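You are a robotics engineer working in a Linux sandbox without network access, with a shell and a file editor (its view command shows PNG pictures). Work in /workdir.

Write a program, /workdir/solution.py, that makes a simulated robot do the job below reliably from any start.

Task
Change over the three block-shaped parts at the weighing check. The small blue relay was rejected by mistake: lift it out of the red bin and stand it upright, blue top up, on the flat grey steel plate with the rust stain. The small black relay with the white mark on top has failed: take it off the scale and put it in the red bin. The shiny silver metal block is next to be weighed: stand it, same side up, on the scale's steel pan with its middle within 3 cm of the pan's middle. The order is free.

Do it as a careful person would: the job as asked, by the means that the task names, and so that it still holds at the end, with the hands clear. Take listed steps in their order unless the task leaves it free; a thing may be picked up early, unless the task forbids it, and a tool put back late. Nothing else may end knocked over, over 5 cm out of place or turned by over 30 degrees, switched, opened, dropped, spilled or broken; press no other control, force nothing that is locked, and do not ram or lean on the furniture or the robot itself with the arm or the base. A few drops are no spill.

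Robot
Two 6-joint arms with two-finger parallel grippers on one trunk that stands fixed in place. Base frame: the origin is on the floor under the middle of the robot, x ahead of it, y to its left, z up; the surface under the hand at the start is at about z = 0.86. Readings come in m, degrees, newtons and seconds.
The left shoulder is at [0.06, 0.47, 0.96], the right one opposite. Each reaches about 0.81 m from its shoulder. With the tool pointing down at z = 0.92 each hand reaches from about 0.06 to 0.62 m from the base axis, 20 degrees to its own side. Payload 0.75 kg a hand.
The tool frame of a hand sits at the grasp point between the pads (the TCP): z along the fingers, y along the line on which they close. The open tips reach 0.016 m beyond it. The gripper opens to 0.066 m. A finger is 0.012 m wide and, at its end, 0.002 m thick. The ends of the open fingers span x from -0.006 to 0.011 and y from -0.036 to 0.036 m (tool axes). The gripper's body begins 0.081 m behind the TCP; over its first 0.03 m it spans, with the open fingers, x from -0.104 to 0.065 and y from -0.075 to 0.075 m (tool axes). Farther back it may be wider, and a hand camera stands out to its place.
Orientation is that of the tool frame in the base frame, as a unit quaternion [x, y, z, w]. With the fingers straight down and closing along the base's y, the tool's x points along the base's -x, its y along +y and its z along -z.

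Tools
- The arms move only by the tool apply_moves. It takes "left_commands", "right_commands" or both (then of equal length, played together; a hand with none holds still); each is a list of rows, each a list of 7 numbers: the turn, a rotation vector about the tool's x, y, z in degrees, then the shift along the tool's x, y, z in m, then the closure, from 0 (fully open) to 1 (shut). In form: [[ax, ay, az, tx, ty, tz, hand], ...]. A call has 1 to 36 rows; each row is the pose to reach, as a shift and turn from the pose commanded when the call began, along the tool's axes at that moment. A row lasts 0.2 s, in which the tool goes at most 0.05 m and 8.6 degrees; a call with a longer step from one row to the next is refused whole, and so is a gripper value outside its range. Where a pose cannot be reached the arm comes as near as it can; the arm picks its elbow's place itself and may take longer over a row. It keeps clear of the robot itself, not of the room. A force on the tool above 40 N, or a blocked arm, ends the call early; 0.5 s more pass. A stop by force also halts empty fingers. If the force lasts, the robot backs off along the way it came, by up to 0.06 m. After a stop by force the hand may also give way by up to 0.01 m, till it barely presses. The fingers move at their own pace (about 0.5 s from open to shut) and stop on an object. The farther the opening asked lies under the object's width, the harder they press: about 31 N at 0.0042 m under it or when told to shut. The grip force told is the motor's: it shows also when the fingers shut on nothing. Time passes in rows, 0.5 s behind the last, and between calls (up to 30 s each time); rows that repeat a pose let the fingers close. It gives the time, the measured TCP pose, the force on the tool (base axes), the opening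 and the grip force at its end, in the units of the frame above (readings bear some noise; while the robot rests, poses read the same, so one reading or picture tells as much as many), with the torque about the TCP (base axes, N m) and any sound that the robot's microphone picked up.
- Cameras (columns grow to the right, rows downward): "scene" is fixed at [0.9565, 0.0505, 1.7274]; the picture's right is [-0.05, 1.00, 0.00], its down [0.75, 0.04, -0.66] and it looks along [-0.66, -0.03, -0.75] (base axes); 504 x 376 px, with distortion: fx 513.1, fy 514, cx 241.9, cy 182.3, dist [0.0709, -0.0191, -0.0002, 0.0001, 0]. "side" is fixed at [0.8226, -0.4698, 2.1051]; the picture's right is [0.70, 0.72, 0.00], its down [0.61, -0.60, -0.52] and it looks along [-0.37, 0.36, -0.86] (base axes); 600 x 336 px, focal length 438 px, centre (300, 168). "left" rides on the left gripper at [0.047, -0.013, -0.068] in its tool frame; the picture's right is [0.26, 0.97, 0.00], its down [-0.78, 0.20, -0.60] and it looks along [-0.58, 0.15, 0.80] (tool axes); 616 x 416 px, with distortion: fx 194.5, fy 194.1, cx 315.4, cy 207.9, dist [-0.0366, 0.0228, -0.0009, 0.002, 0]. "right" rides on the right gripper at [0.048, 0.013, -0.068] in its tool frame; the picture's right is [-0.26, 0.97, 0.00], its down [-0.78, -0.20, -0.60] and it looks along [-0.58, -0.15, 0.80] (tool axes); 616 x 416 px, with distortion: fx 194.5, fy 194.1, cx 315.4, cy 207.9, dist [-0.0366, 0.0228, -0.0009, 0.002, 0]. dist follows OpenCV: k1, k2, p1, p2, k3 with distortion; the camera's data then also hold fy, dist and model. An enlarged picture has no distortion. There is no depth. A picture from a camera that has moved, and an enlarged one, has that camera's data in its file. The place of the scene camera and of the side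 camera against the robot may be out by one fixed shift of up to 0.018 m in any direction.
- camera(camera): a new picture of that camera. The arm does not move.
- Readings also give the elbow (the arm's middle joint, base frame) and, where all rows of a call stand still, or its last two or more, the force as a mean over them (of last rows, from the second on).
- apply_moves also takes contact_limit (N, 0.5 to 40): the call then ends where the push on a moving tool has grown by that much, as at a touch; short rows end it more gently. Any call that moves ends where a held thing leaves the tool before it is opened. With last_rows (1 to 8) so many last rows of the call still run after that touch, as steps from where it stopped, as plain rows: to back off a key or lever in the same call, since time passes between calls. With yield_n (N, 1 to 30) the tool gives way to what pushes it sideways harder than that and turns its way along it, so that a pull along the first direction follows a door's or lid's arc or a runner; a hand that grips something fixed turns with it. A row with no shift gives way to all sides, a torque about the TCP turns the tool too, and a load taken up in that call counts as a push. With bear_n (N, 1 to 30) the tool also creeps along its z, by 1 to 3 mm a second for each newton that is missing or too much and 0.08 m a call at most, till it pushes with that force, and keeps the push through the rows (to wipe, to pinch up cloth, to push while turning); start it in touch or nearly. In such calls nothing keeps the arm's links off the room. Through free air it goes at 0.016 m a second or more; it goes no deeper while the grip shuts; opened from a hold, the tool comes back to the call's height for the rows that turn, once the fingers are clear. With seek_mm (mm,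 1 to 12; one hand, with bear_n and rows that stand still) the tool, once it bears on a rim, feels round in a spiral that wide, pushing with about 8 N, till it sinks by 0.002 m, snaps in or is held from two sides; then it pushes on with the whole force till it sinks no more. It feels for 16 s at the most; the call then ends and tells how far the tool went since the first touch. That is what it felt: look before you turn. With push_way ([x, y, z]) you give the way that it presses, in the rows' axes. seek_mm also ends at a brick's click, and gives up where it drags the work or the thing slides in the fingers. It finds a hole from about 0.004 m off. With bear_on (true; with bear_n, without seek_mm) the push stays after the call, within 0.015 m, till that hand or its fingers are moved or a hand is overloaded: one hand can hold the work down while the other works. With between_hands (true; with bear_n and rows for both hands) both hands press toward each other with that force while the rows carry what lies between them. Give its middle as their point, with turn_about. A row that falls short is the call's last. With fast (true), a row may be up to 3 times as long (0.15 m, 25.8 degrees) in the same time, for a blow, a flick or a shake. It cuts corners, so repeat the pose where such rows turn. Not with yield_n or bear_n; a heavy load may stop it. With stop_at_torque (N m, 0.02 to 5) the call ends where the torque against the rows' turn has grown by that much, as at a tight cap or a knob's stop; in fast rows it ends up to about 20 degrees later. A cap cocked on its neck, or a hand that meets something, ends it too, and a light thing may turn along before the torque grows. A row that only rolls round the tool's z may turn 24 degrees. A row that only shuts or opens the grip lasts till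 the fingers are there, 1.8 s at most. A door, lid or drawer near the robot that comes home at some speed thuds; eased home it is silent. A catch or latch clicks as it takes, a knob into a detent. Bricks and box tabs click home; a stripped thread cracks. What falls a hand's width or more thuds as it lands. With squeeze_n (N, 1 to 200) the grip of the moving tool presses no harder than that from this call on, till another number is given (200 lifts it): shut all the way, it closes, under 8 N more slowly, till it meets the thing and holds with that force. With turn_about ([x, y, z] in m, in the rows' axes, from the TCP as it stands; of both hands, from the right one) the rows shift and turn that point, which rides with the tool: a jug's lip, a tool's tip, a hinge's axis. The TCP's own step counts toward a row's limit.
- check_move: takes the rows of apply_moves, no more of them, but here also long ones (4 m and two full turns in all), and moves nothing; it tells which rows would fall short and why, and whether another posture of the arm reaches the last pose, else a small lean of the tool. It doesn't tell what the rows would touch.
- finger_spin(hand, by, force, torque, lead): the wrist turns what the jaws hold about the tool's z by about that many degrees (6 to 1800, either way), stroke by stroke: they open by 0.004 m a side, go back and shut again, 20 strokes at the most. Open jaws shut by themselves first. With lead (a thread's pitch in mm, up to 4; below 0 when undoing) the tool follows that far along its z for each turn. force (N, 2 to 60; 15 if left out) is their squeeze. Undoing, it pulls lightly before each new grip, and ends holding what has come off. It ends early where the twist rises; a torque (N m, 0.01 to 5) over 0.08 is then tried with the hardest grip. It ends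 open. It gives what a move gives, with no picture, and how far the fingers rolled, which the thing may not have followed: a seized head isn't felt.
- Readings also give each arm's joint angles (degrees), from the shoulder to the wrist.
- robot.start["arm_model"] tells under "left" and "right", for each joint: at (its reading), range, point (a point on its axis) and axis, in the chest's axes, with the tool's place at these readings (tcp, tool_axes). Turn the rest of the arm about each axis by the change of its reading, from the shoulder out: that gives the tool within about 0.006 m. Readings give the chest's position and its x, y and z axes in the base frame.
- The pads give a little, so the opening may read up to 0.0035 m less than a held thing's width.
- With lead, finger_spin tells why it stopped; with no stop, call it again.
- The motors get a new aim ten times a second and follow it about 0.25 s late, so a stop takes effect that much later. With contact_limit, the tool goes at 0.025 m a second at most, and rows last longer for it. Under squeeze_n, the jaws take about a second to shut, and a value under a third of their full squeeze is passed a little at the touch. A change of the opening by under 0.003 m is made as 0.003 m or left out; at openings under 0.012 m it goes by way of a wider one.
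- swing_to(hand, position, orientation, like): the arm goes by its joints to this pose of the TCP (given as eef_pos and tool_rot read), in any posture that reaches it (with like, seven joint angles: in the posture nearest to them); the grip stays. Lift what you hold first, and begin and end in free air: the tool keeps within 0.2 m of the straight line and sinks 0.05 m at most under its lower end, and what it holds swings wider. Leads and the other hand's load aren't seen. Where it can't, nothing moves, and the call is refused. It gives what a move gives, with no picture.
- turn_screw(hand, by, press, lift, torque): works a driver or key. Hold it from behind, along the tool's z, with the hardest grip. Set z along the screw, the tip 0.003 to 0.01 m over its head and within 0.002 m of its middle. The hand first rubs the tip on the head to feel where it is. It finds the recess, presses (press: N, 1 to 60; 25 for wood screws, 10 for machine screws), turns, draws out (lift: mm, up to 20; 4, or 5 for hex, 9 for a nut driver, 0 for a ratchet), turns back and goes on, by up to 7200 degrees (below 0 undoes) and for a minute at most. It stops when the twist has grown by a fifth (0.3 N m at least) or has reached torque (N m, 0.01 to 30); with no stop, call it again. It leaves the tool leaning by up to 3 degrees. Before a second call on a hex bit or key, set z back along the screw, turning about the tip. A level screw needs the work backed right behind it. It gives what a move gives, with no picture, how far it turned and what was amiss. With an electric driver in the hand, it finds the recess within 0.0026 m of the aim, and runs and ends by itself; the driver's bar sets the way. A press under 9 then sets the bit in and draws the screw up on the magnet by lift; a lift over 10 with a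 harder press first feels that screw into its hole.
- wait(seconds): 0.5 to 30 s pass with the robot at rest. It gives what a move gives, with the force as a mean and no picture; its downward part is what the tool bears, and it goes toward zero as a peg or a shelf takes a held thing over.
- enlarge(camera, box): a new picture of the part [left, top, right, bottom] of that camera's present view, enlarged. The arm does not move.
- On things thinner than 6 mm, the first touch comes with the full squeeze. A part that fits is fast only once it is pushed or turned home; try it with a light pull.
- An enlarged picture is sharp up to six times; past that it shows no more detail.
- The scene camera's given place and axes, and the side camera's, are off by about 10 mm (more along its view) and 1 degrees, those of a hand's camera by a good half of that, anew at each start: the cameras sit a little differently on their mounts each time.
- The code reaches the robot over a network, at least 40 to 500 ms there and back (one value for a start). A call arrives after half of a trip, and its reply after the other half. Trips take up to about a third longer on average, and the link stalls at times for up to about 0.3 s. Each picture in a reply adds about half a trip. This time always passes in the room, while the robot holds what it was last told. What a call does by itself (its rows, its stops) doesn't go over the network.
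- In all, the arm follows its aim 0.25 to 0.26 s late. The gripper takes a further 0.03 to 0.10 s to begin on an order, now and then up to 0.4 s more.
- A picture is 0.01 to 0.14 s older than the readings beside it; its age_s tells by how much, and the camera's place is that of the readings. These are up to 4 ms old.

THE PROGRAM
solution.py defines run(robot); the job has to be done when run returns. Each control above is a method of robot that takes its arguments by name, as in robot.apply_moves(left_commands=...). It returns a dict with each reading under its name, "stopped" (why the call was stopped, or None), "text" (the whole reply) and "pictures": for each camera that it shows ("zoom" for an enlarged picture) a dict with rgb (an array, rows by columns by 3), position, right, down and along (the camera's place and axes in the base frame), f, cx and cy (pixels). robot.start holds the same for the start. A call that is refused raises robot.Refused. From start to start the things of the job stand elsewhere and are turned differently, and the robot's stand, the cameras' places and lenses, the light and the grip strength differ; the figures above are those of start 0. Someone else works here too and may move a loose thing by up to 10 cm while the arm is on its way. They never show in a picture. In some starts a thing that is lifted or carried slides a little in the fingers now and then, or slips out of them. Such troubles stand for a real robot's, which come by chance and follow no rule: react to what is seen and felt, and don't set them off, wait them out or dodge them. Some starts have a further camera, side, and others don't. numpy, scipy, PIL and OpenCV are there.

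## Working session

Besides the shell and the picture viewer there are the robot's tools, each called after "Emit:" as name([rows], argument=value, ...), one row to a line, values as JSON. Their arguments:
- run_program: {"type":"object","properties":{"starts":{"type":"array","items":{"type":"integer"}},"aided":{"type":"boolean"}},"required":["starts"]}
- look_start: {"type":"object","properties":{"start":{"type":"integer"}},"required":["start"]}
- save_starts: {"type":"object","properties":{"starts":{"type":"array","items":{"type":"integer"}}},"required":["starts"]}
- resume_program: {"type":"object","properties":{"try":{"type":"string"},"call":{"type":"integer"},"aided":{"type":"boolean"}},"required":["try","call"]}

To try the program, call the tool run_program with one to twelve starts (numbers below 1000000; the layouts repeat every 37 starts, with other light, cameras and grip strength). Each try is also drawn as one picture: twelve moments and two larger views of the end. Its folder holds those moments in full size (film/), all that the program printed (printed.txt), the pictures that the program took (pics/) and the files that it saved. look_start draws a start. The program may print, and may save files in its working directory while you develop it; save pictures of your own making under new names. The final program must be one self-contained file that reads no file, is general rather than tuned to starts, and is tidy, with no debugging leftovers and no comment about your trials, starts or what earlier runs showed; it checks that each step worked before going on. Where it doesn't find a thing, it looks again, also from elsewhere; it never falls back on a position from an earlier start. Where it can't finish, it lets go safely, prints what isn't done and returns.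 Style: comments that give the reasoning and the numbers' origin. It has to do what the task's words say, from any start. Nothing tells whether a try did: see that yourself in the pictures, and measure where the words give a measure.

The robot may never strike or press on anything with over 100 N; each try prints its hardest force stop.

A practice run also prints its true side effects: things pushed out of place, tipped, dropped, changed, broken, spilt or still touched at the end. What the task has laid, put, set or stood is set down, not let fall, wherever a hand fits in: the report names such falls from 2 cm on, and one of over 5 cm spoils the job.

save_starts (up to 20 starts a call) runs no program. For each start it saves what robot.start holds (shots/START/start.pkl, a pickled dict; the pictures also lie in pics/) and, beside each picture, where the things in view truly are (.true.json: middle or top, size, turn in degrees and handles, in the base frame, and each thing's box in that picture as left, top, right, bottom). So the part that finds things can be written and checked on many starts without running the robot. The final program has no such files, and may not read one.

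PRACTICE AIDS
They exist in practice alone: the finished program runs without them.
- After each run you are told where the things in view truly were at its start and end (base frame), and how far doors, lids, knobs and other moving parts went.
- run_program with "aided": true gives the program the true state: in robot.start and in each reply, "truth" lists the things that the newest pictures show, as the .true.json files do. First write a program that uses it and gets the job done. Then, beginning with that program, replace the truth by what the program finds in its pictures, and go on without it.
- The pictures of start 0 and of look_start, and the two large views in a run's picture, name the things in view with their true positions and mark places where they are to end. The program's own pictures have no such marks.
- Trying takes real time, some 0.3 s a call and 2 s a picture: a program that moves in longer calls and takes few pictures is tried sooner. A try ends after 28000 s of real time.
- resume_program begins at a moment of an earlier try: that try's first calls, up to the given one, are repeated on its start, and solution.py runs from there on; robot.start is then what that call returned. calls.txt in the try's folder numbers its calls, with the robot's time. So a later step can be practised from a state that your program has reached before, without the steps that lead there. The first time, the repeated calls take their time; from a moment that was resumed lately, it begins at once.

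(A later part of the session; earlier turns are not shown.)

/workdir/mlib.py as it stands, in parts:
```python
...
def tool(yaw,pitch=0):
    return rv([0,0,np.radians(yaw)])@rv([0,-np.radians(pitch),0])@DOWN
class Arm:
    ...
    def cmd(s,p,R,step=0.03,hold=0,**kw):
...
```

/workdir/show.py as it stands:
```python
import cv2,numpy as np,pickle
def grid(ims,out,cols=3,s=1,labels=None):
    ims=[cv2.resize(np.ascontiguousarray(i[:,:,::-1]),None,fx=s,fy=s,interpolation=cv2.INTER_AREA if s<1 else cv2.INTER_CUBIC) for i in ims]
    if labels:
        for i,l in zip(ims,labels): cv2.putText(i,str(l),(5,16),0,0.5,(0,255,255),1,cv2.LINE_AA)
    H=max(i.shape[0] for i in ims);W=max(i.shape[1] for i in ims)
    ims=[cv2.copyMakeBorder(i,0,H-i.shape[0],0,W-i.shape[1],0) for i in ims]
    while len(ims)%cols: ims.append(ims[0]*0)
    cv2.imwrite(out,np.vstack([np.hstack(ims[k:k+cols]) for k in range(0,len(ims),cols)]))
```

View /workdir/v/a.png

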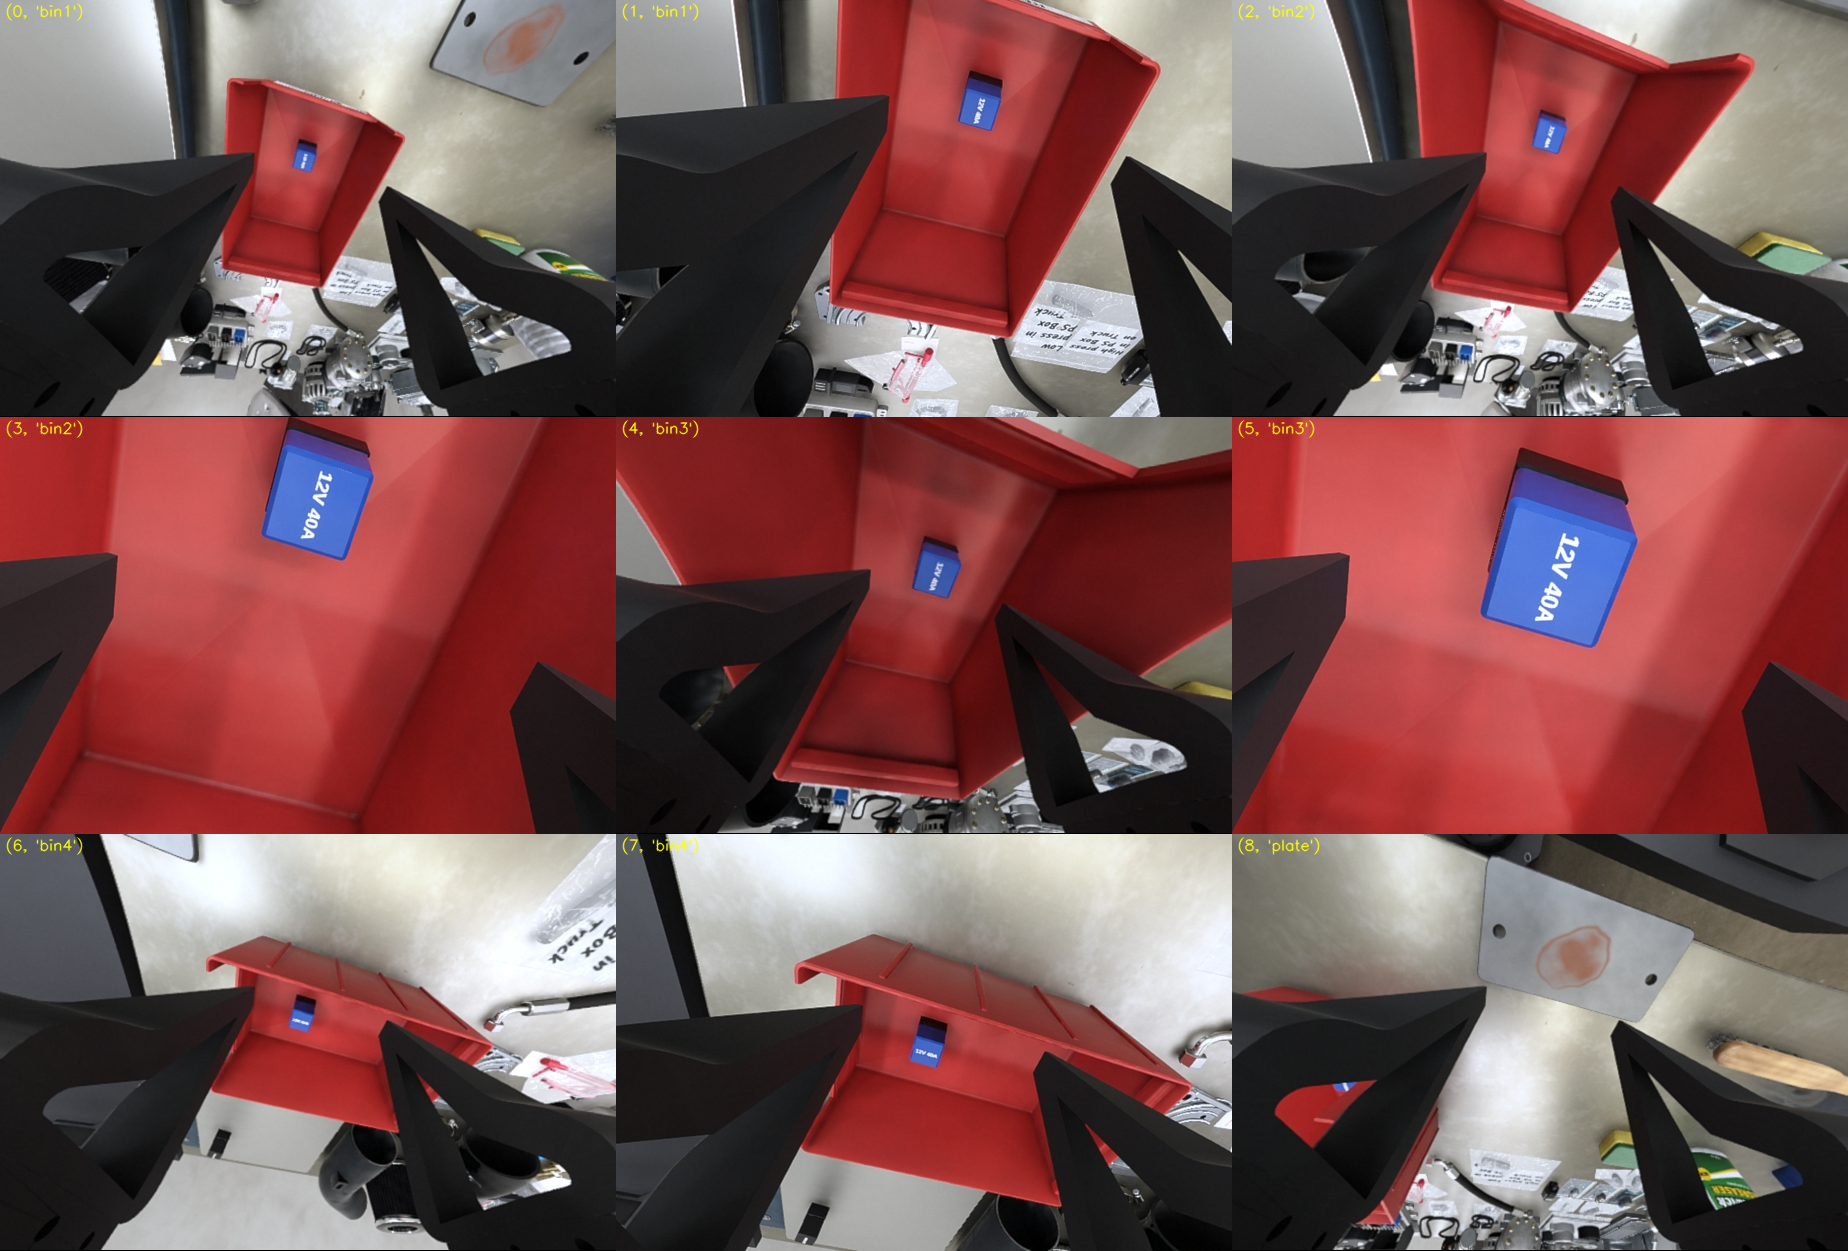

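View /workdir/v/b.png

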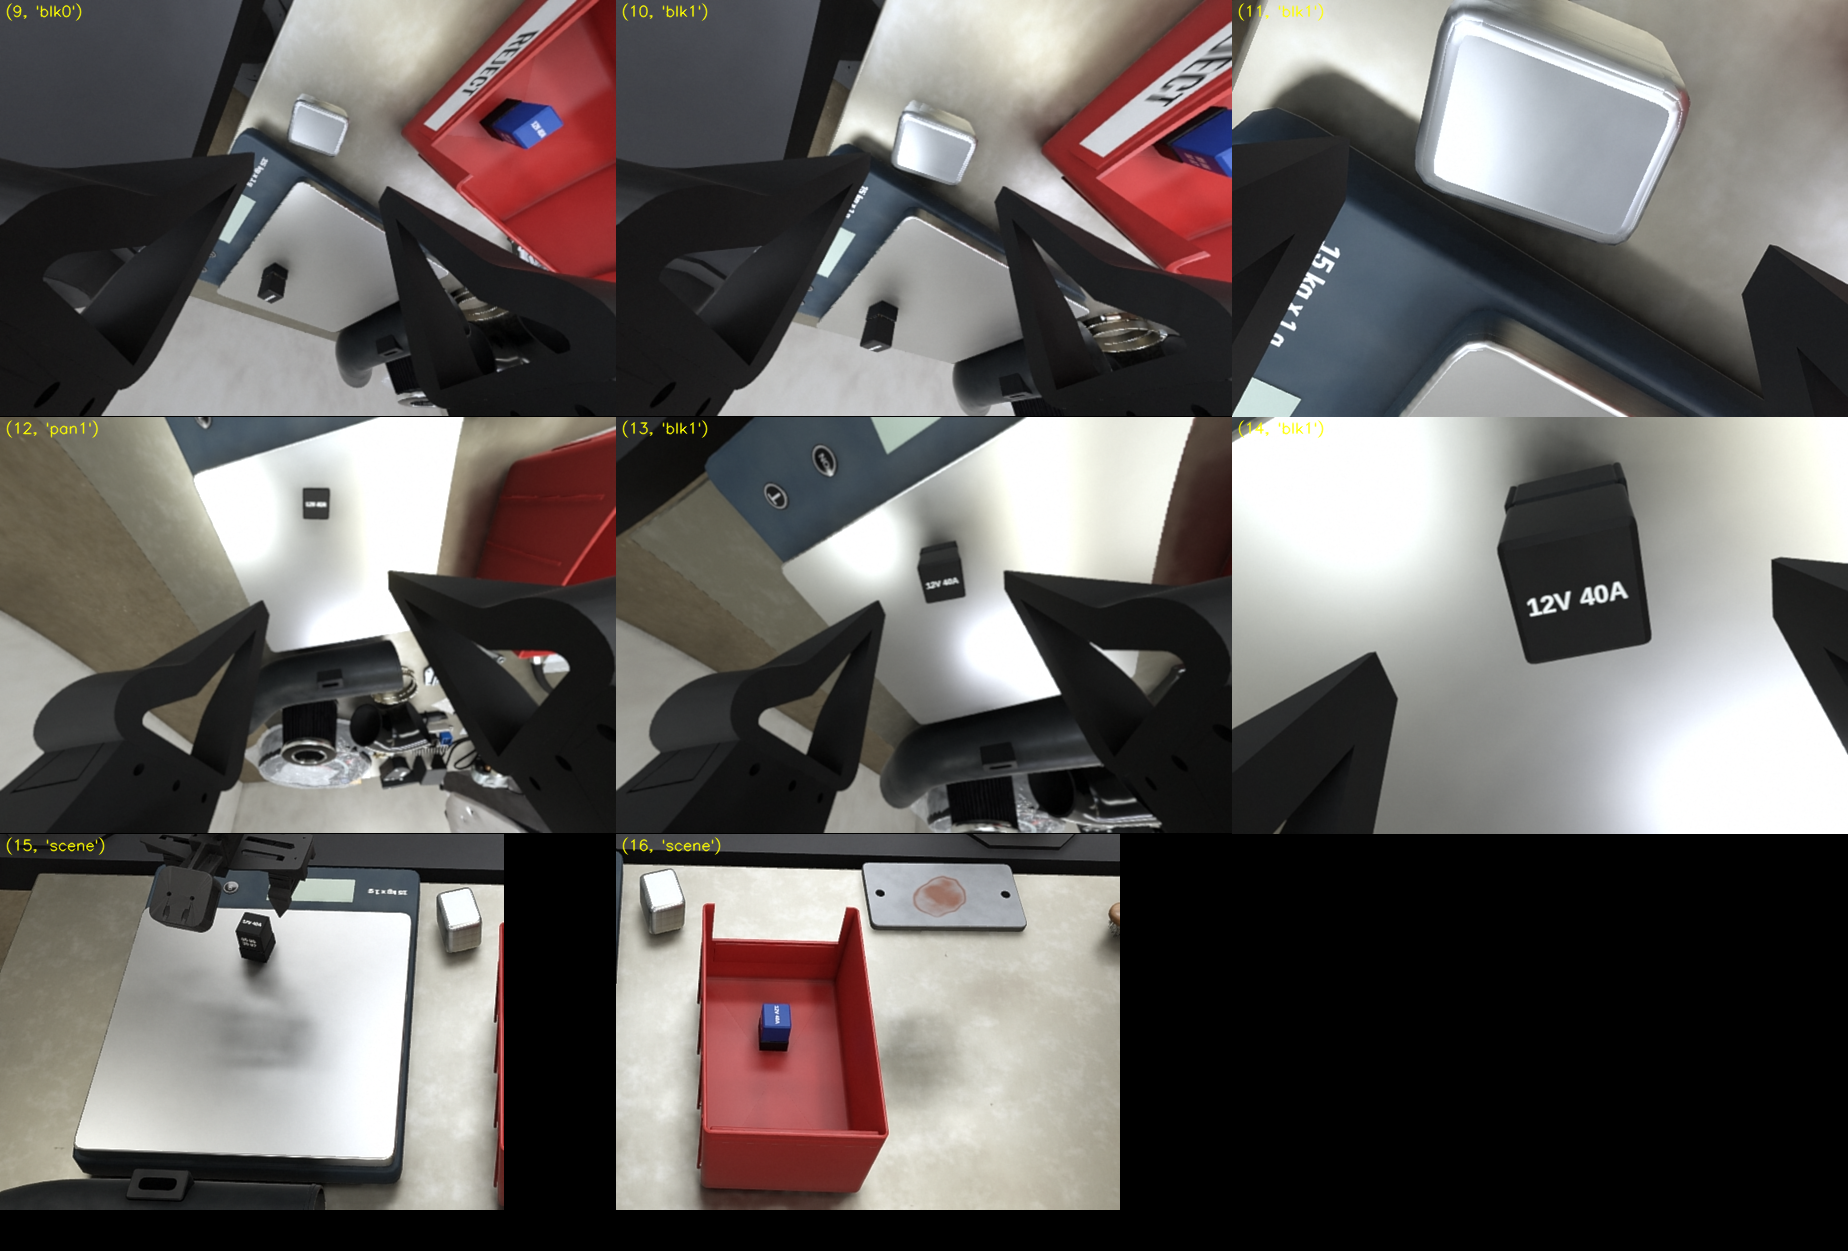

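```bash
cd /workdir; cat > gt.py <<'E'
import numpy as np,pickle,json,itertools
from scipy.spatial.transform import Rotation as Ro
from scipy.optimize import least_squares
np.set_printoptions(precision=4,suppress=True,linewidth=200)
def rv(v): return Ro.from_rotvec(v).as_matrix()
def axes(p):
    M=np.array([p['right'],p['down'],p['along']]).T
    U,_,V=np.linalg.svd(M);return U@V
def proj(p,C,R,X):
    q=(X-C)@R;x=q[:,0]/q[:,2];y=q[:,1]/q[:,2]
    if 'dist' in p:
        k1,k2,p1,p2,k3=p['dist'];r=x*x+y*y;g=1+k1*r+k2*r*r+k3*r**3
        x,y=x*g+2*p1*x*y+p2*(r+2*x*x),y*g+p1*(r+2*y*y)+2*p2*x*y
    return np.c_[p['f']*x+p['cx'],p.get('fy',p['f'])*y+p['cy']]
def corners(t):
    s=np.array(list(itertools.product([-.5,.5],repeat=3)))*t['size']
    return s@rv([0,0,np.radians(t['yaw'])]).T+t['centre']
def fitbox(p,things):
    C0=np.array(p['position']);R0=axes(p);H,W=p['rgb'].shape[:2]
    ts=[t for t in things if 'box' in t and 'size' in t and 'centre' in t]
    def res(v):
        out=[]
        for t in ts:
            u=proj(p,C0+v[:3],rv(v[3:])@R0,corners(t));b=np.r_[u.min(0),u.max(0)];B=np.array(t['box'])
            ok=(B>1)&(B<[W-2,H-2,W-2,H-2])
            out+=list((b-B)[ok])
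        return np.r_[out,v[:3]/0.02,v[3:]/0.1]
    s=least_squares(res,np.zeros(6),loss='soft_l1')
    return s.x,s.fun[:-6],[t['name'][:6] for t in ts]
if __name__=='__main__':
  for i in range(3):
    d=pickle.load(open(f'shots/{i}/start.pkl','rb'))
    for c in d['pictures']:
        v,r,n=fitbox(d['pictures'][c],json.load(open(f'shots/{i}/pics/000_{c}.true.json'))['things'])
        print(i,c,v[:3]*1000,np.degrees(v[3:]),n,np.round(r,0))
E
python3 gt.py
```

```text
0 scene [ 8.51   -3.5844  2.4126] [-0.5655  0.0705 -0.9125] ['skirte', 'bare s', 'skirte', 'red re', 'billet', 'parts '] [ 1. -1. -0. -0. -1. -0. -0. -0.  0.  1.  1.  1.  1.  0. -0.  0. -2. -0.  2.  2. -3. -3.  0. -0.]
0 right [-0.4741  9.5482 22.3478] [-2.6592  2.403   2.3163] ['bare s', 'skirte', 'red re', 'billet', 'parts '] [-0.  1. -0. -0.  1. -0. -0. -0.  0. -0. -5.  0.  0.  3. -0. -1.  3. -1.]
0 left [-3.4904 -3.4975  4.7282] [-0.4041  0.3028  1.956 ] ['skirte', 'bare s', 'skirte', 'red re', 'billet', 'parts '] [-1. -0.  0.  0. -2. -1. -0.  0. -0.  0. -1. -0. -3.  1. -0. -4.  1.  2.  1.  4. 51.]
0 side [22.491   5.8234 40.9145] [-0.915   0.0514 -0.1401] ['skirte', 'bare s', 'skirte', 'red re', 'billet', 'parts '] [-0. -0.  0.  0. -1. -0.  1.  1.  0. -0.  1. -0. -2. -0. -1.  1. -0. -1.  1.  2. -0. -4.  2.  1.]
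1 scene [22.7358 13.6898 11.7531] [-1.9815  1.9376 -0.2663] ['skirte', 'bare s', 'skirte', 'red re', 'billet', 'parts '] [ 0. -1.  1. -0. -3. -1. -0.  0.  0.  1.  1.  2.  1. -0. -1. -2. -0.  1.  3. -3. -3.  1.  0.]
1 right [-7.0792 24.5431  0.8194] [-0.3692  0.5285 -1.2387] ['skirte', 'bare s', 'skirte', 'red re', 'billet', 'parts '] [-4. -0.  8. 21.  0.  2. -6. -1. -1.  1. -1. -2. -4.  0.  0. -6. -2.  1.  3. -0.  1.  4. -0.]
1 left [ 4.6319 -5.723   7.5441] [3.8959 1.2014 0.0509] ['skirte', 'bare s', 'skirte', 'red re', 'billet', 'parts '] [-0. -0.  0.  0. -1.  0. -1.  1.  1. -0. -1. -3. -6.  2. -1. -1. -0.  5.  2. 12. 71.]
1 side [23.0592 14.23   20.3867] [-1.463   2.0143 -0.1834] ['skirte', 'bare s', 'skirte', 'red re', 'billet', 'parts '] [-2. -1. -0.  7. -1. -1.  1.  2. -0. -0.  1. -0. -1. -0. -1.  1. -0. -0.  0.  3.  0. -3.  2.  0.]
2 scene [ 5.1968 -2.2701 -0.2789] [-1.7042  0.3305  0.6267] ['skirte', 'bare s', 'skirte', 'red re', 'billet', 'parts '] [-1. -2. -0.  0. -3. -1. -0.  1.  2.  1.  3.  0. -1.  0. -1. -1.  1.  4. -1. -2.  3.  4.]
2 right [  27.1822 -249.387   536.0115] [-9.597  -7.137  20.2945] ['skirte', 'red re', 'parts '] [ 19.  -2.  24.  -0. -23.]
2 left [-2.1259 -0.3563  4.2853] [-1.7194  0.8325 -0.1196] ['skirte', 'bare s', 'skirte', 'red re', 'billet', 'parts '] [-1. -1.  0. -0. -1. -1. -0.  1. -0.  0.  1.  1.  0. -3. -0. -0. -2. -2.  0.  2.  2. 69.]
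2 side [18.909   5.5489  9.9796] [-0.9089  1.2837  0.2117] ['skirte', 'bare s', 'skirte', 'red re', 'billet', 'parts '] [-1. -1.  0. -1. -0. -0.  1.  4.  0. -1.  0.  0. -2. -0. -1.  1. -1. -0.  1.  2.  1. -4.  2.  1.]
```

```bash
cd /workdir; cat > ef.py <<'E'
# development-only edge fitter
from gt import *
import cv2
def seg(a,b,n,lo=0.08,hi=0.92):
    a,b=np.array(a,float),np.array(b,float);t=np.linspace(lo,hi,n)[:,None]
    return a+(b-a)*t,np.tile((b-a)/np.linalg.norm(b-a),(n,1))
def cat(L): return np.vstack([l[0] for l in L]),np.vstack([l[1] for l in L])
def rect(a,b,z,n,lo=0.08):
    c=[(-a,-b,z),(a,-b,z),(a,b,z),(-a,b,z)]
    return cat([seg(c[i],c[(i+1)%4],n,lo,1-lo) for i in range(4)])
def place(m,xy,yaw):
    R=rv([0,0,np.radians(yaw)]);return m[0]@R.T+[xy[0],xy[1],0],m[1]@R.T
def binfaces(s):
    a0,a1,b,d0,d1,db,h,hf=s
    z0=0.86;zt=z0+h;k=hf/h
    T=[(-a0,-b,zt),(a1,-b,zt),(a1,b,zt),(-a0,b,zt)]
    B=[(-a0+d0,-b+db,z0),(a1-d1,-b+db,z0),(a1-d1,b-db,z0),(-a0+d0,b-db,z0)]
    T,B=np.array(T),np.array(B);F=B+(T-B)*k
    return [B,np.array([B[0],B[1],T[1],T[0]]),np.array([B[1],B[2],T[2],T[1]]),np.array([B[2],B[3],T[3],T[2]]),np.array([B[3],B[0],F[0],F[3]])],\
      [(T[0],T[1]),(T[1],T[2]),(T[2],T[3]),(F[0],F[3]),(B[0],B[1]),(B[1],B[2]),(B[2],B[3]),(B[3],B[0])]+[(B[i],T[i]) for i in range(4)]
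def draw(im,p,C,R,P,col=(0,255,0)):
    ok=((P-C)@R)[:,2]>0.02
    for u in proj(p,C,R,P[ok]):
        if np.abs(u).max()<2000: cv2.circle(im,tuple(np.round(u*16).astype(int)),12,col,-1,cv2.LINE_AA,4)
E
python3 -c "
from ef import *
from show import *
T,log=pickle.load(open('runs/003_start0/log.pkl','rb'))
im=log[7]['pic']['rgb'][80:390,150:600];im2=log[16]['pic']['rgb'][50:376,60:300]
grid([cv2.resize(im,None,fx=2.4,fy=2.4,interpolation=cv2.INTER_CUBIC),cv2.resize(im2,None,fx=2.4,fy=2.4,interpolation=cv2.INTER_CUBIC)],'v/a.png',2)
"
```

```text
(no output)
```

View /workdir/v/a.png

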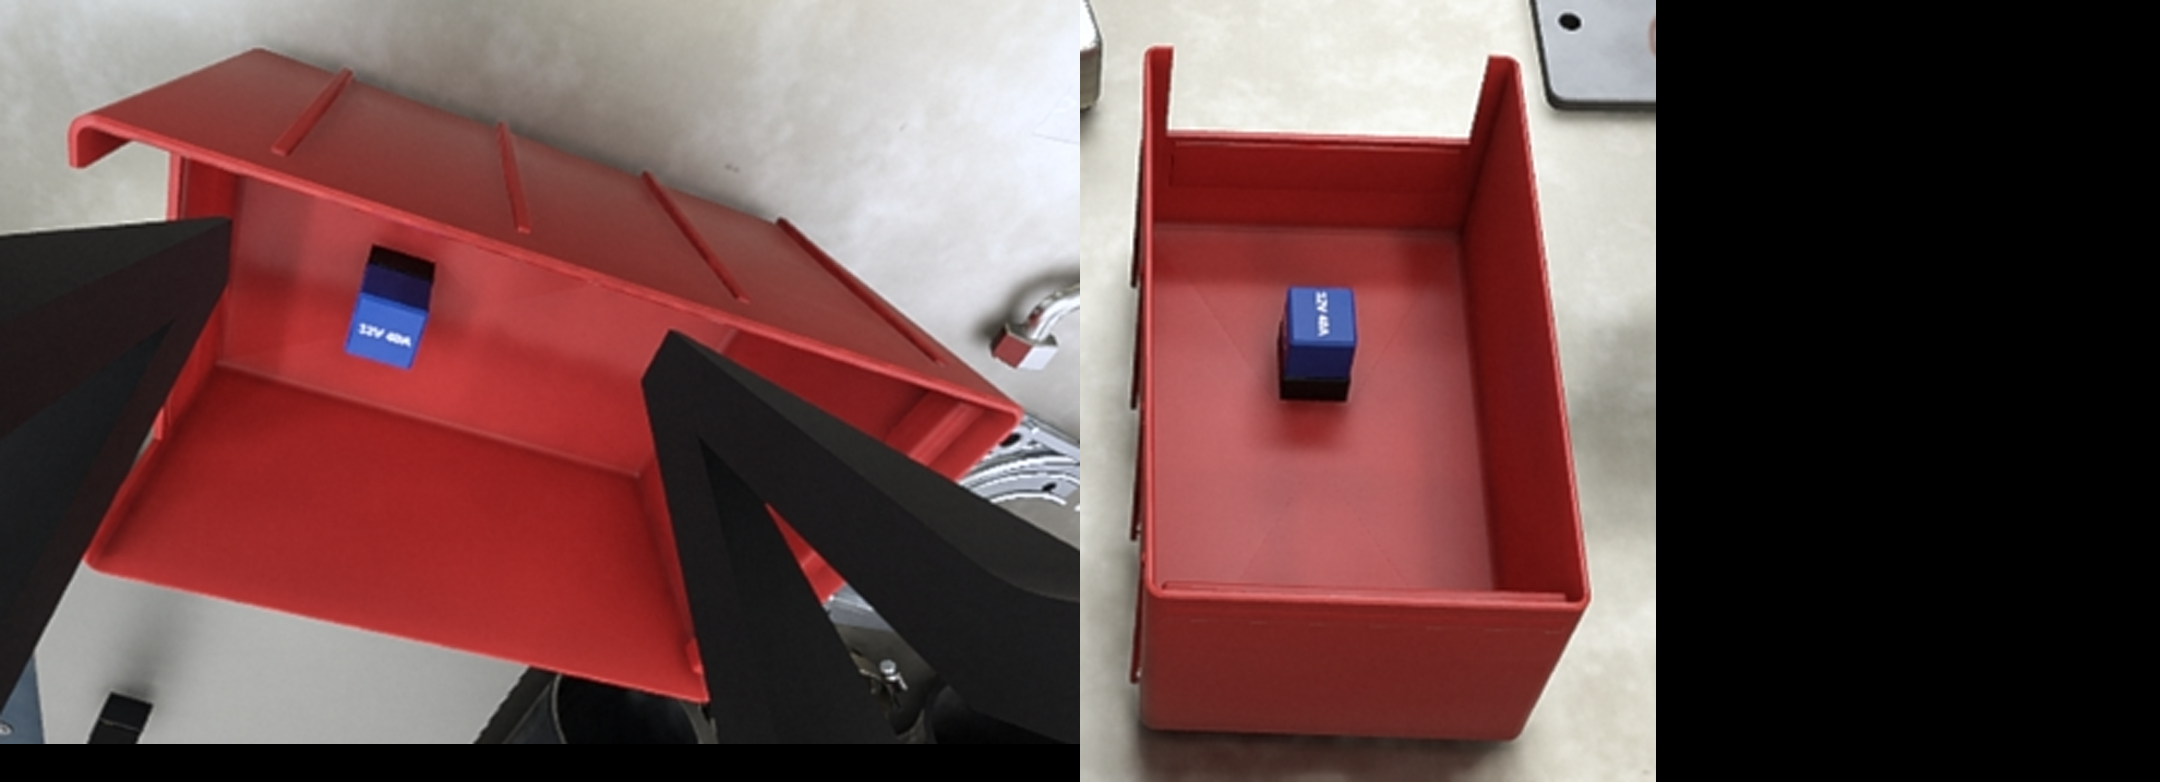

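```bash
cd /workdir; cat > exp.py <<'E'
def run(robot):
    L=Arm(robot,'left');Rr=Arm(robot,'right');log=[]
    T={}
    for t in robot.start['truth']:
        n=t['name']
        if n=='skirted relay': n='blue' if t['centre'][2]<0.9 else 'black'
        T[n]=t
    def snap(A,tag,box=None):
        r=robot.camera(camera=A.side) if box is None else robot.enlarge(camera=A.side,box=box)
        log.append(dict(tag=tag,side=A.side,p=A.p,R=A.R,q=A.q,cp=A.cp,cR=A.cR,F=A.F,grip=A.grip,w=A.w,pic=list(r['pictures'].values())[0]))
    def visit(A,tag,p,R,boxes=[None]):
        A.cmd(p,R,hold=2)
        for b in boxes: snap(A,tag,b)
    b=np.array(T['blue']['centre']);k=np.array(T['black']['centre']);m=np.array(T['billet alloy block']['centre'])
    Z=[200,100,430,255]
    Rr.cmd([0.3,-0.45,1.15],tool(0))
    y=b[1]
    visit(L,'a',[0.30,y,1.15],tool(0),[None,Z])
    visit(L,'a',[0.30,y,1.05],tool(0))
    visit(L,'a',[0.30,y,1.0],tool(0))
    visit(L,'a',[0.30,y,1.05],tool(0))
    visit(L,'a',[0.30,y,1.05],tool(-40))
    visit(L,'a',[0.30,y,1.05],tool(-80))
    visit(L,'a',[0.40,y+0.1,1.06],tool(-90))
    visit(L,'a',[0.40,y+0.1,1.06],tool(-45,20))
    visit(L,'a',[0.40,y,1.06],tool(0,15))
    visit(L,'a',[0.44,y,1.03],tool(0,5))
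    visit(L,'a',[0.44,y,0.98],tool(0))
    visit(L,'a',[0.40,y,1.06],tool(0))
    visit(L,'a',[0.30,y+0.15,1.05],tool(-30))
    visit(L,'a',[0.34,y-0.15,1.06],tool(-45,25))
    visit(L,'a',[0.26,y+0.05,1.10],tool(30,0))
    L.cmd([0.3,0.42,1.15],tool(0))
    y=y-0.31
    visit(Rr,'a',[0.33,y,1.14],tool(0),[None,Z])
    visit(Rr,'a',[0.33,y,1.08],tool(0))
    visit(Rr,'a',[0.33,y,1.02],tool(0))
    visit(Rr,'a',[0.33,y,1.08],tool(0))
    visit(Rr,'a',[0.36,y,1.08],tool(45))
    visit(Rr,'a',[0.42,y,1.06],tool(90))
    visit(Rr,'a',[0.38,y+0.1,1.06],tool(45,20))
    visit(Rr,'a',[0.30,y+0.17,1.06],tool(45,20))
    visit(Rr,'a',[0.33,y+0.1,1.06],tool(0,10))
    visit(Rr,'a',[0.36,y-0.1,1.06],tool(20,0))
    visit(Rr,'a',[0.30,y+0.05,1.10],tool(-20,0))
    Rr.cmd([0.3,-0.45,1.15],tool(0))
    pickle.dump((T,log,{k:v for k,v in robot.start.items()}),open('log.pkl','wb'))
E
cat mlib.py exp.py > solution.py
```

```text
(no output)
```

Emit:
run_program(starts=[0,1,2,4,9,17], aided=true)

```text
start 0: the program ran to its end; ended at 79 s after 57 calls; force stops 0; side effects: none; picture: runs/004_start0/film.png
truly, at the start (base frame, m): skirted relay middle [0.45, 0.15, 0.887], turned -90.0 degrees; bare steel backing plate middle [0.262, 0.349, 0.865], turned -89.0 degrees; skirted relay middle [0.361, -0.171, 0.933], turned -13.0 degrees; red reject bin middle [0.49, 0.15, 0.922], turned -90.0 degrees; billet alloy block middle [0.293, 0.035, 0.883], turned -72.0 degrees; parts scale pan top [0.445, -0.16, 0.91], turned 180.0 degrees; scale power key middle [0.265, -0.22, 0.894], slid to -0.0 (shut 0.0, open 0.002); parts scale middle [0.41, -0.16, 0.885], turned 180.0 degrees; scale tare key middle [0.265, -0.27, 0.894], slid to -0.0 (shut 0.0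, open 0.002)
truly, at the end (base frame, m): skirted relay middle [0.45, 0.15, 0.887], turned -90.0 degrees; bare steel backing plate middle [0.262, 0.349, 0.865], turned -89.0 degrees; skirted relay middle [0.361, -0.171, 0.933], turned -13.0 degrees; red reject bin middle [0.49, 0.15, 0.922], turned -90.0 degrees; billet alloy block middle [0.293, 0.035, 0.883], turned -72.0 degrees; parts scale pan top [0.445, -0.16, 0.91], turned 180.0 degrees; scale tare key middle [0.265, -0.27, 0.894], slid to -0.0 (shut 0.0, open 0.002); wire brush middle [0.3, 0.65, 0.88], turned -90.0 degrees; scale power key middle [0.265, -0.22, 0.894], slid to -0.0 (shut 0.0, open 0.002); sponge middle [0.535, 0.56, 0.876]; parts scale middle [0.41, -0.16, 0.885], turned 180.0 degrees; degreaser spray bottle trigger middle [0.535, 0.757, 1.085], turned to -0.0 degrees (shut 0.0, open 20.0); degreaser spray bottle middle [0.535, 0.72, 0.995], turned -90.0 degrees
truly, parts that move: scale power key slides from 0 (shut) to 2 (open) mm: -0 at the start, -0 to -0 on the way, -0 at the end; scale tare key slides from 0 (shut) to 2 (open) mm: -0 at the start, -0 to -0 on the way, -0 at the end; degreaser spray bottle trigger turns from 0 (shut) to 20 (open) degrees: -0 at the start, -0 to -0 on the way, -0 at the end

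start 1: the program ran to its end; ended at 69 s after 57 calls; force stops 0; side effects: none; picture: runs/004_start1/film.png
truly, at the start (base frame, m): skirted relay middle [0.45, 0.1, 0.887], turned -90.0 degrees; bare steel backing plate middle [0.352, 0.286, 0.865], turned -110.0 degrees; skirted relay middle [0.406, -0.226, 0.933], turned 2.0 degrees; red reject bin middle [0.49, 0.1, 0.922], turned -90.0 degrees; billet alloy block middle [0.288, 0.059, 0.883], turned -53.0 degrees; parts scale pan top [0.445, -0.21, 0.91], turned -180.0 degrees; scale power key middle [0.265, -0.27, 0.894], slid to -0.0 (shut 0.0, open 0.002); parts scale middle [0.41, -0.21, 0.885], turned -180.0 degrees; scale tare key middle [0.265, -0.32, 0.894], slid to -0.0 (shut 0.0, open 0.002)
truly, at the end (base frame, m): skirted relay middle [0.45, 0.1, 0.887], turned -90.0 degrees; bare steel backing plate middle [0.352, 0.286, 0.865], turned -110.0 degrees; skirted relay middle [0.406, -0.226, 0.933], turned 2.0 degrees; red reject bin middle [0.49, 0.1, 0.922], turned -90.0 degrees; billet alloy block middle [0.288, 0.059, 0.883], turned -53.0 degrees; parts scale pan top [0.445, -0.21, 0.91], turned -180.0 degrees; scale tare key middle [0.265, -0.32, 0.894], slid to -0.0 (shut 0.0, open 0.002); wire brush middle [0.3, 0.6, 0.88], turned -90.0 degrees; scale power key middle [0.265, -0.27, 0.894], slid to -0.0 (shut 0.0, open 0.002); sponge middle [0.535, 0.51, 0.876]; degreaser spray bottle trigger middle [0.535, 0.707, 1.085], turned to -0.0 degrees (shut 0.0, open 20.0); parts scale middle [0.41, -0.21, 0.885], turned -180.0 degrees; degreaser spray bottle middle [0.535, 0.67, 0.995], turned -90.0 degrees
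truly, parts that move: scale power key slides from 0 (shut) to 2 (open) mm: -0 at the start, -0 to -0 on the way, -0 at the end; scale tare key slides from 0 (shut) to 2 (open) mm: -0 at the start, -0 to -0 on the way, -0 at the end; degreaser spray bottle trigger turns from 0 (shut) to 20 (open) degrees: -0 at the start, -0 to -0 on the way, -0 at the end

start 2: the program ran to its end; ended at 62 s after 57 calls; force stops 0; side effects: none; picture: runs/004_start2/film.png
truly, at the start (base frame, m): skirted relay middle [0.45, 0.15, 0.887], turned -90.0 degrees; bare steel backing plate middle [0.305, 0.296, 0.865], turned -172.0 degrees; skirted relay middle [0.37, -0.115, 0.933], turned -20.0 degrees; red reject bin middle [0.49, 0.15, 0.922], turned -90.0 degrees; billet alloy block middle [0.291, 0.073, 0.883], turned -92.0 degrees; parts scale pan top [0.445, -0.16, 0.91], turned -180.0 degrees; scale tare key middle [0.265, -0.27, 0.894], slid to -0.0 (shut 0.0, open 0.002); scale power key middle [0.265, -0.22, 0.894], slid to -0.0 (shut 0.0, open 0.002); parts scale middle [0.41, -0.16, 0.885], turned -180.0 degrees
truly, at the end (base frame, m): skirted relay middle [0.45, 0.15, 0.887], turned -90.0 degrees; bare steel backing plate middle [0.305, 0.296, 0.865], turned -172.0 degrees; skirted relay middle [0.37, -0.115, 0.933], turned -20.0 degrees; red reject bin middle [0.49, 0.15, 0.922], turned -90.0 degrees; billet alloy block middle [0.291, 0.073, 0.883], turned -92.0 degrees; parts scale pan top [0.445, -0.16, 0.91], turned -180.0 degrees; scale tare key middle [0.265, -0.27, 0.894], slid to -0.0 (shut 0.0, open 0.002); wire brush middle [0.3, 0.65, 0.88], turned -90.0 degrees; scale power key middle [0.265, -0.22, 0.894],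 slid to -0.0 (shut 0.0, open 0.002); sponge middle [0.535, 0.56, 0.876]; parts scale middle [0.41, -0.16, 0.885], turned -180.0 degrees; degreaser spray bottle trigger middle [0.535, 0.757, 1.085], turned to -0.0 degrees (shut 0.0, open 20.0); degreaser spray bottle middle [0.535, 0.72, 0.995], turned -90.0 degrees
truly, parts that move: scale tare key slides from 0 (shut) to 2 (open) mm: -0 at the start, -0 to -0 on the way, -0 at the end; scale power key slides from 0 (shut) to 2 (open) mm: -0 at the start, -0 to -0 on the way, -0 at the end; degreaser spray bottle trigger turns from 0 (shut) to 20 (open) degrees: -0 at the start, -0 to -0 on the way, -0 at the end

start 4: the program ran to its end; ended at 62 s after 57 calls; force stops 0; side effects: none; picture: runs/004_start4/film.png
truly, at the start (base frame, m): skirted relay middle [0.45, 0.2, 0.887], turned -90.0 degrees; bare steel backing plate middle [0.295, 0.352, 0.865], turned 89.0 degrees; skirted relay middle [0.387, -0.067, 0.933], turned -105.0 degrees; red reject bin middle [0.49, 0.2, 0.922], turned -90.0 degrees; billet alloy block middle [0.239, 0.18, 0.883], turned 167.0 degrees; parts scale pan top [0.445, -0.11, 0.91], turned -180.0 degrees; scale tare key middle [0.265, -0.22, 0.894], slid to -0.0 (shut 0.0, open 0.002); scale power key middle [0.265, -0.17, 0.894], slid to -0.0 (shut 0.0, open 0.002)
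truly, at the end (base frame, m): skirted relay middle [0.45, 0.2, 0.887], turned -90.0 degrees; bare steel backing plate middle [0.295, 0.352, 0.865], turned 89.0 degrees; skirted relay middle [0.387, -0.067, 0.933], turned -105.0 degrees; red reject bin middle [0.49, 0.2, 0.922], turned -90.0 degrees; billet alloy block middle [0.239, 0.18, 0.883], turned 167.0 degrees; parts scale pan top [0.445, -0.11, 0.91], turned -180.0 degrees; scale tare key middle [0.265, -0.22, 0.894], slid to -0.0 (shut 0.0, open 0.002); wire brush middle [0.3, 0.7, 0.88], turned -90.0 degrees; scale power key middle [0.265, -0.17, 0.894], slid to -0.0 (shut 0.0, open 0.002); sponge middle [0.535, 0.61, 0.876]; parts scale middle [0.41, -0.11, 0.885], turned -180.0 degrees
truly, parts that move: scale tare key slides from 0 (shut) to 2 (open) mm: -0 at the start, -0 to -0 on the way, -0 at the end; scale power key slides from 0 (shut) to 2 (open) mm: -0 at the start, -0 to -0 on the way, -0 at the end

start 9: the program ran to its end; ended at 72 s after 57 calls; force stops 0; side effects: none; picture: runs/004_start9/film.png
truly, at the start (base frame, m): skirted relay middle [0.45, 0.15, 0.887], turned -90.0 degrees; bare steel backing plate middle [0.299, 0.314, 0.865], turned 5.0 degrees; skirted relay middle [0.402, -0.069, 0.933], turned -73.0 degrees; red reject bin middle [0.49, 0.15, 0.922], turned -90.0 degrees; billet alloy block middle [0.32, 0.124, 0.883], turned -169.0 degrees; parts scale pan top [0.445, -0.16, 0.91], turned -180.0 degrees; scale tare key middle [0.265, -0.27, 0.894], slid to -0.0 (shut 0.0, open 0.002); scale power key middle [0.265, -0.22, 0.894], slid to -0.0 (shut 0.0, open 0.002); parts scale middle [0.41, -0.16, 0.885], turned -180.0 degrees
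truly, at the end (base frame, m): skirted relay middle [0.45, 0.15, 0.887], turned -90.0 degrees; bare steel backing plate middle [0.299, 0.314, 0.865], turned 5.0 degrees; skirted relay middle [0.402, -0.069, 0.933], turned -73.0 degrees; red reject bin middle [0.49, 0.15, 0.922], turned -90.0 degrees; billet alloy block middle [0.32, 0.124, 0.883], turned -169.0 degrees; parts scale pan top [0.445, -0.16, 0.91], turned -180.0 degrees; scale tare key middle [0.265, -0.27, 0.894], slid to -0.0 (shut 0.0, open 0.002); wire brush middle [0.3, 0.65, 0.88], turned -90.0 degrees; scale power key middle [0.265, -0.22, 0.894], slid to -0.0 (shut 0.0, open 0.002); sponge middle [0.535, 0.56, 0.876]; parts scale middle [0.41, -0.16, 0.885], turned -180.0 degrees; degreaser spray bottle trigger middle [0.535, 0.757, 1.085], turned to -0.0 degrees (shut 0.0, open 20.0); degreaser spray bottle middle [0.535, 0.72, 0.995], turned -90.0 degrees
truly, parts that move: scale tare key slides from 0 (shut) to 2 (open) mm: -0 at the start, -0 to -0 on the way, -0 at the end; scale power key slides from 0 (shut) to 2 (open) mm: -0 at the start, -0 to -0 on the way, -0 at the end; degreaser spray bottle trigger turns from 0 (shut) to 20 (open) degrees: -0 at the start, -0 to -0 on the way, -0 at the end

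start 17: the program ran to its end; ended at 73 s after 57 calls; force stops 0; side effects: none; picture: runs/004_start17/film.png
truly, at the start (base frame, m): skirted relay middle [0.45, 0.2, 0.887], turned -90.0 degrees; bare steel backing plate middle [0.328, 0.38, 0.865], turned -91.0 degrees; skirted relay middle [0.432, -0.081, 0.933], turned -13.0 degrees; red reject bin middle [0.49, 0.2, 0.922], turned -90.0 degrees; billet alloy block middle [0.331, 0.088, 0.883], turned 9.0 degrees; parts scale pan top [0.445, -0.11, 0.91], turned -180.0 degrees; scale tare key middle [0.265, -0.22, 0.894], slid to -0.0 (shut 0.0, open 0.002); scale power key middle [0.265, -0.17, 0.894], slid to -0.0 (shut 0.0, open 0.002)
truly, at the end (base frame, m): skirted relay middle [0.45, 0.2, 0.887], turned -90.0 degrees; bare steel backing plate middle [0.328, 0.38, 0.865], turned -91.0 degrees; skirted relay middle [0.432, -0.081, 0.933], turned -13.0 degrees; red reject bin middle [0.49, 0.2, 0.922], turned -90.0 degrees; billet alloy block middle [0.331, 0.088, 0.883], turned 9.0 degrees; parts scale pan top [0.445, -0.11, 0.91], turned -180.0 degrees; scale tare key middle [0.265, -0.22, 0.894], slid to -0.0 (shut 0.0, open 0.002); wire brush middle [0.3, 0.7, 0.88], turned -90.0 degrees; scale power key middle [0.265, -0.17, 0.894], slid to -0.0 (shut 0.0, open 0.002); sponge middle [0.535, 0.61, 0.876]; parts scale middle [0.41, -0.11, 0.885], turned -180.0 degrees
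truly, parts that move: scale tare key slides from 0 (shut) to 2 (open) mm: -0 at the start, -0 to -0 on the way, -0 at the end; scale power key slides from 0 (shut) to 2 (open) mm: -0 at the start, -0 to -0 on the way, -0 at the end
```

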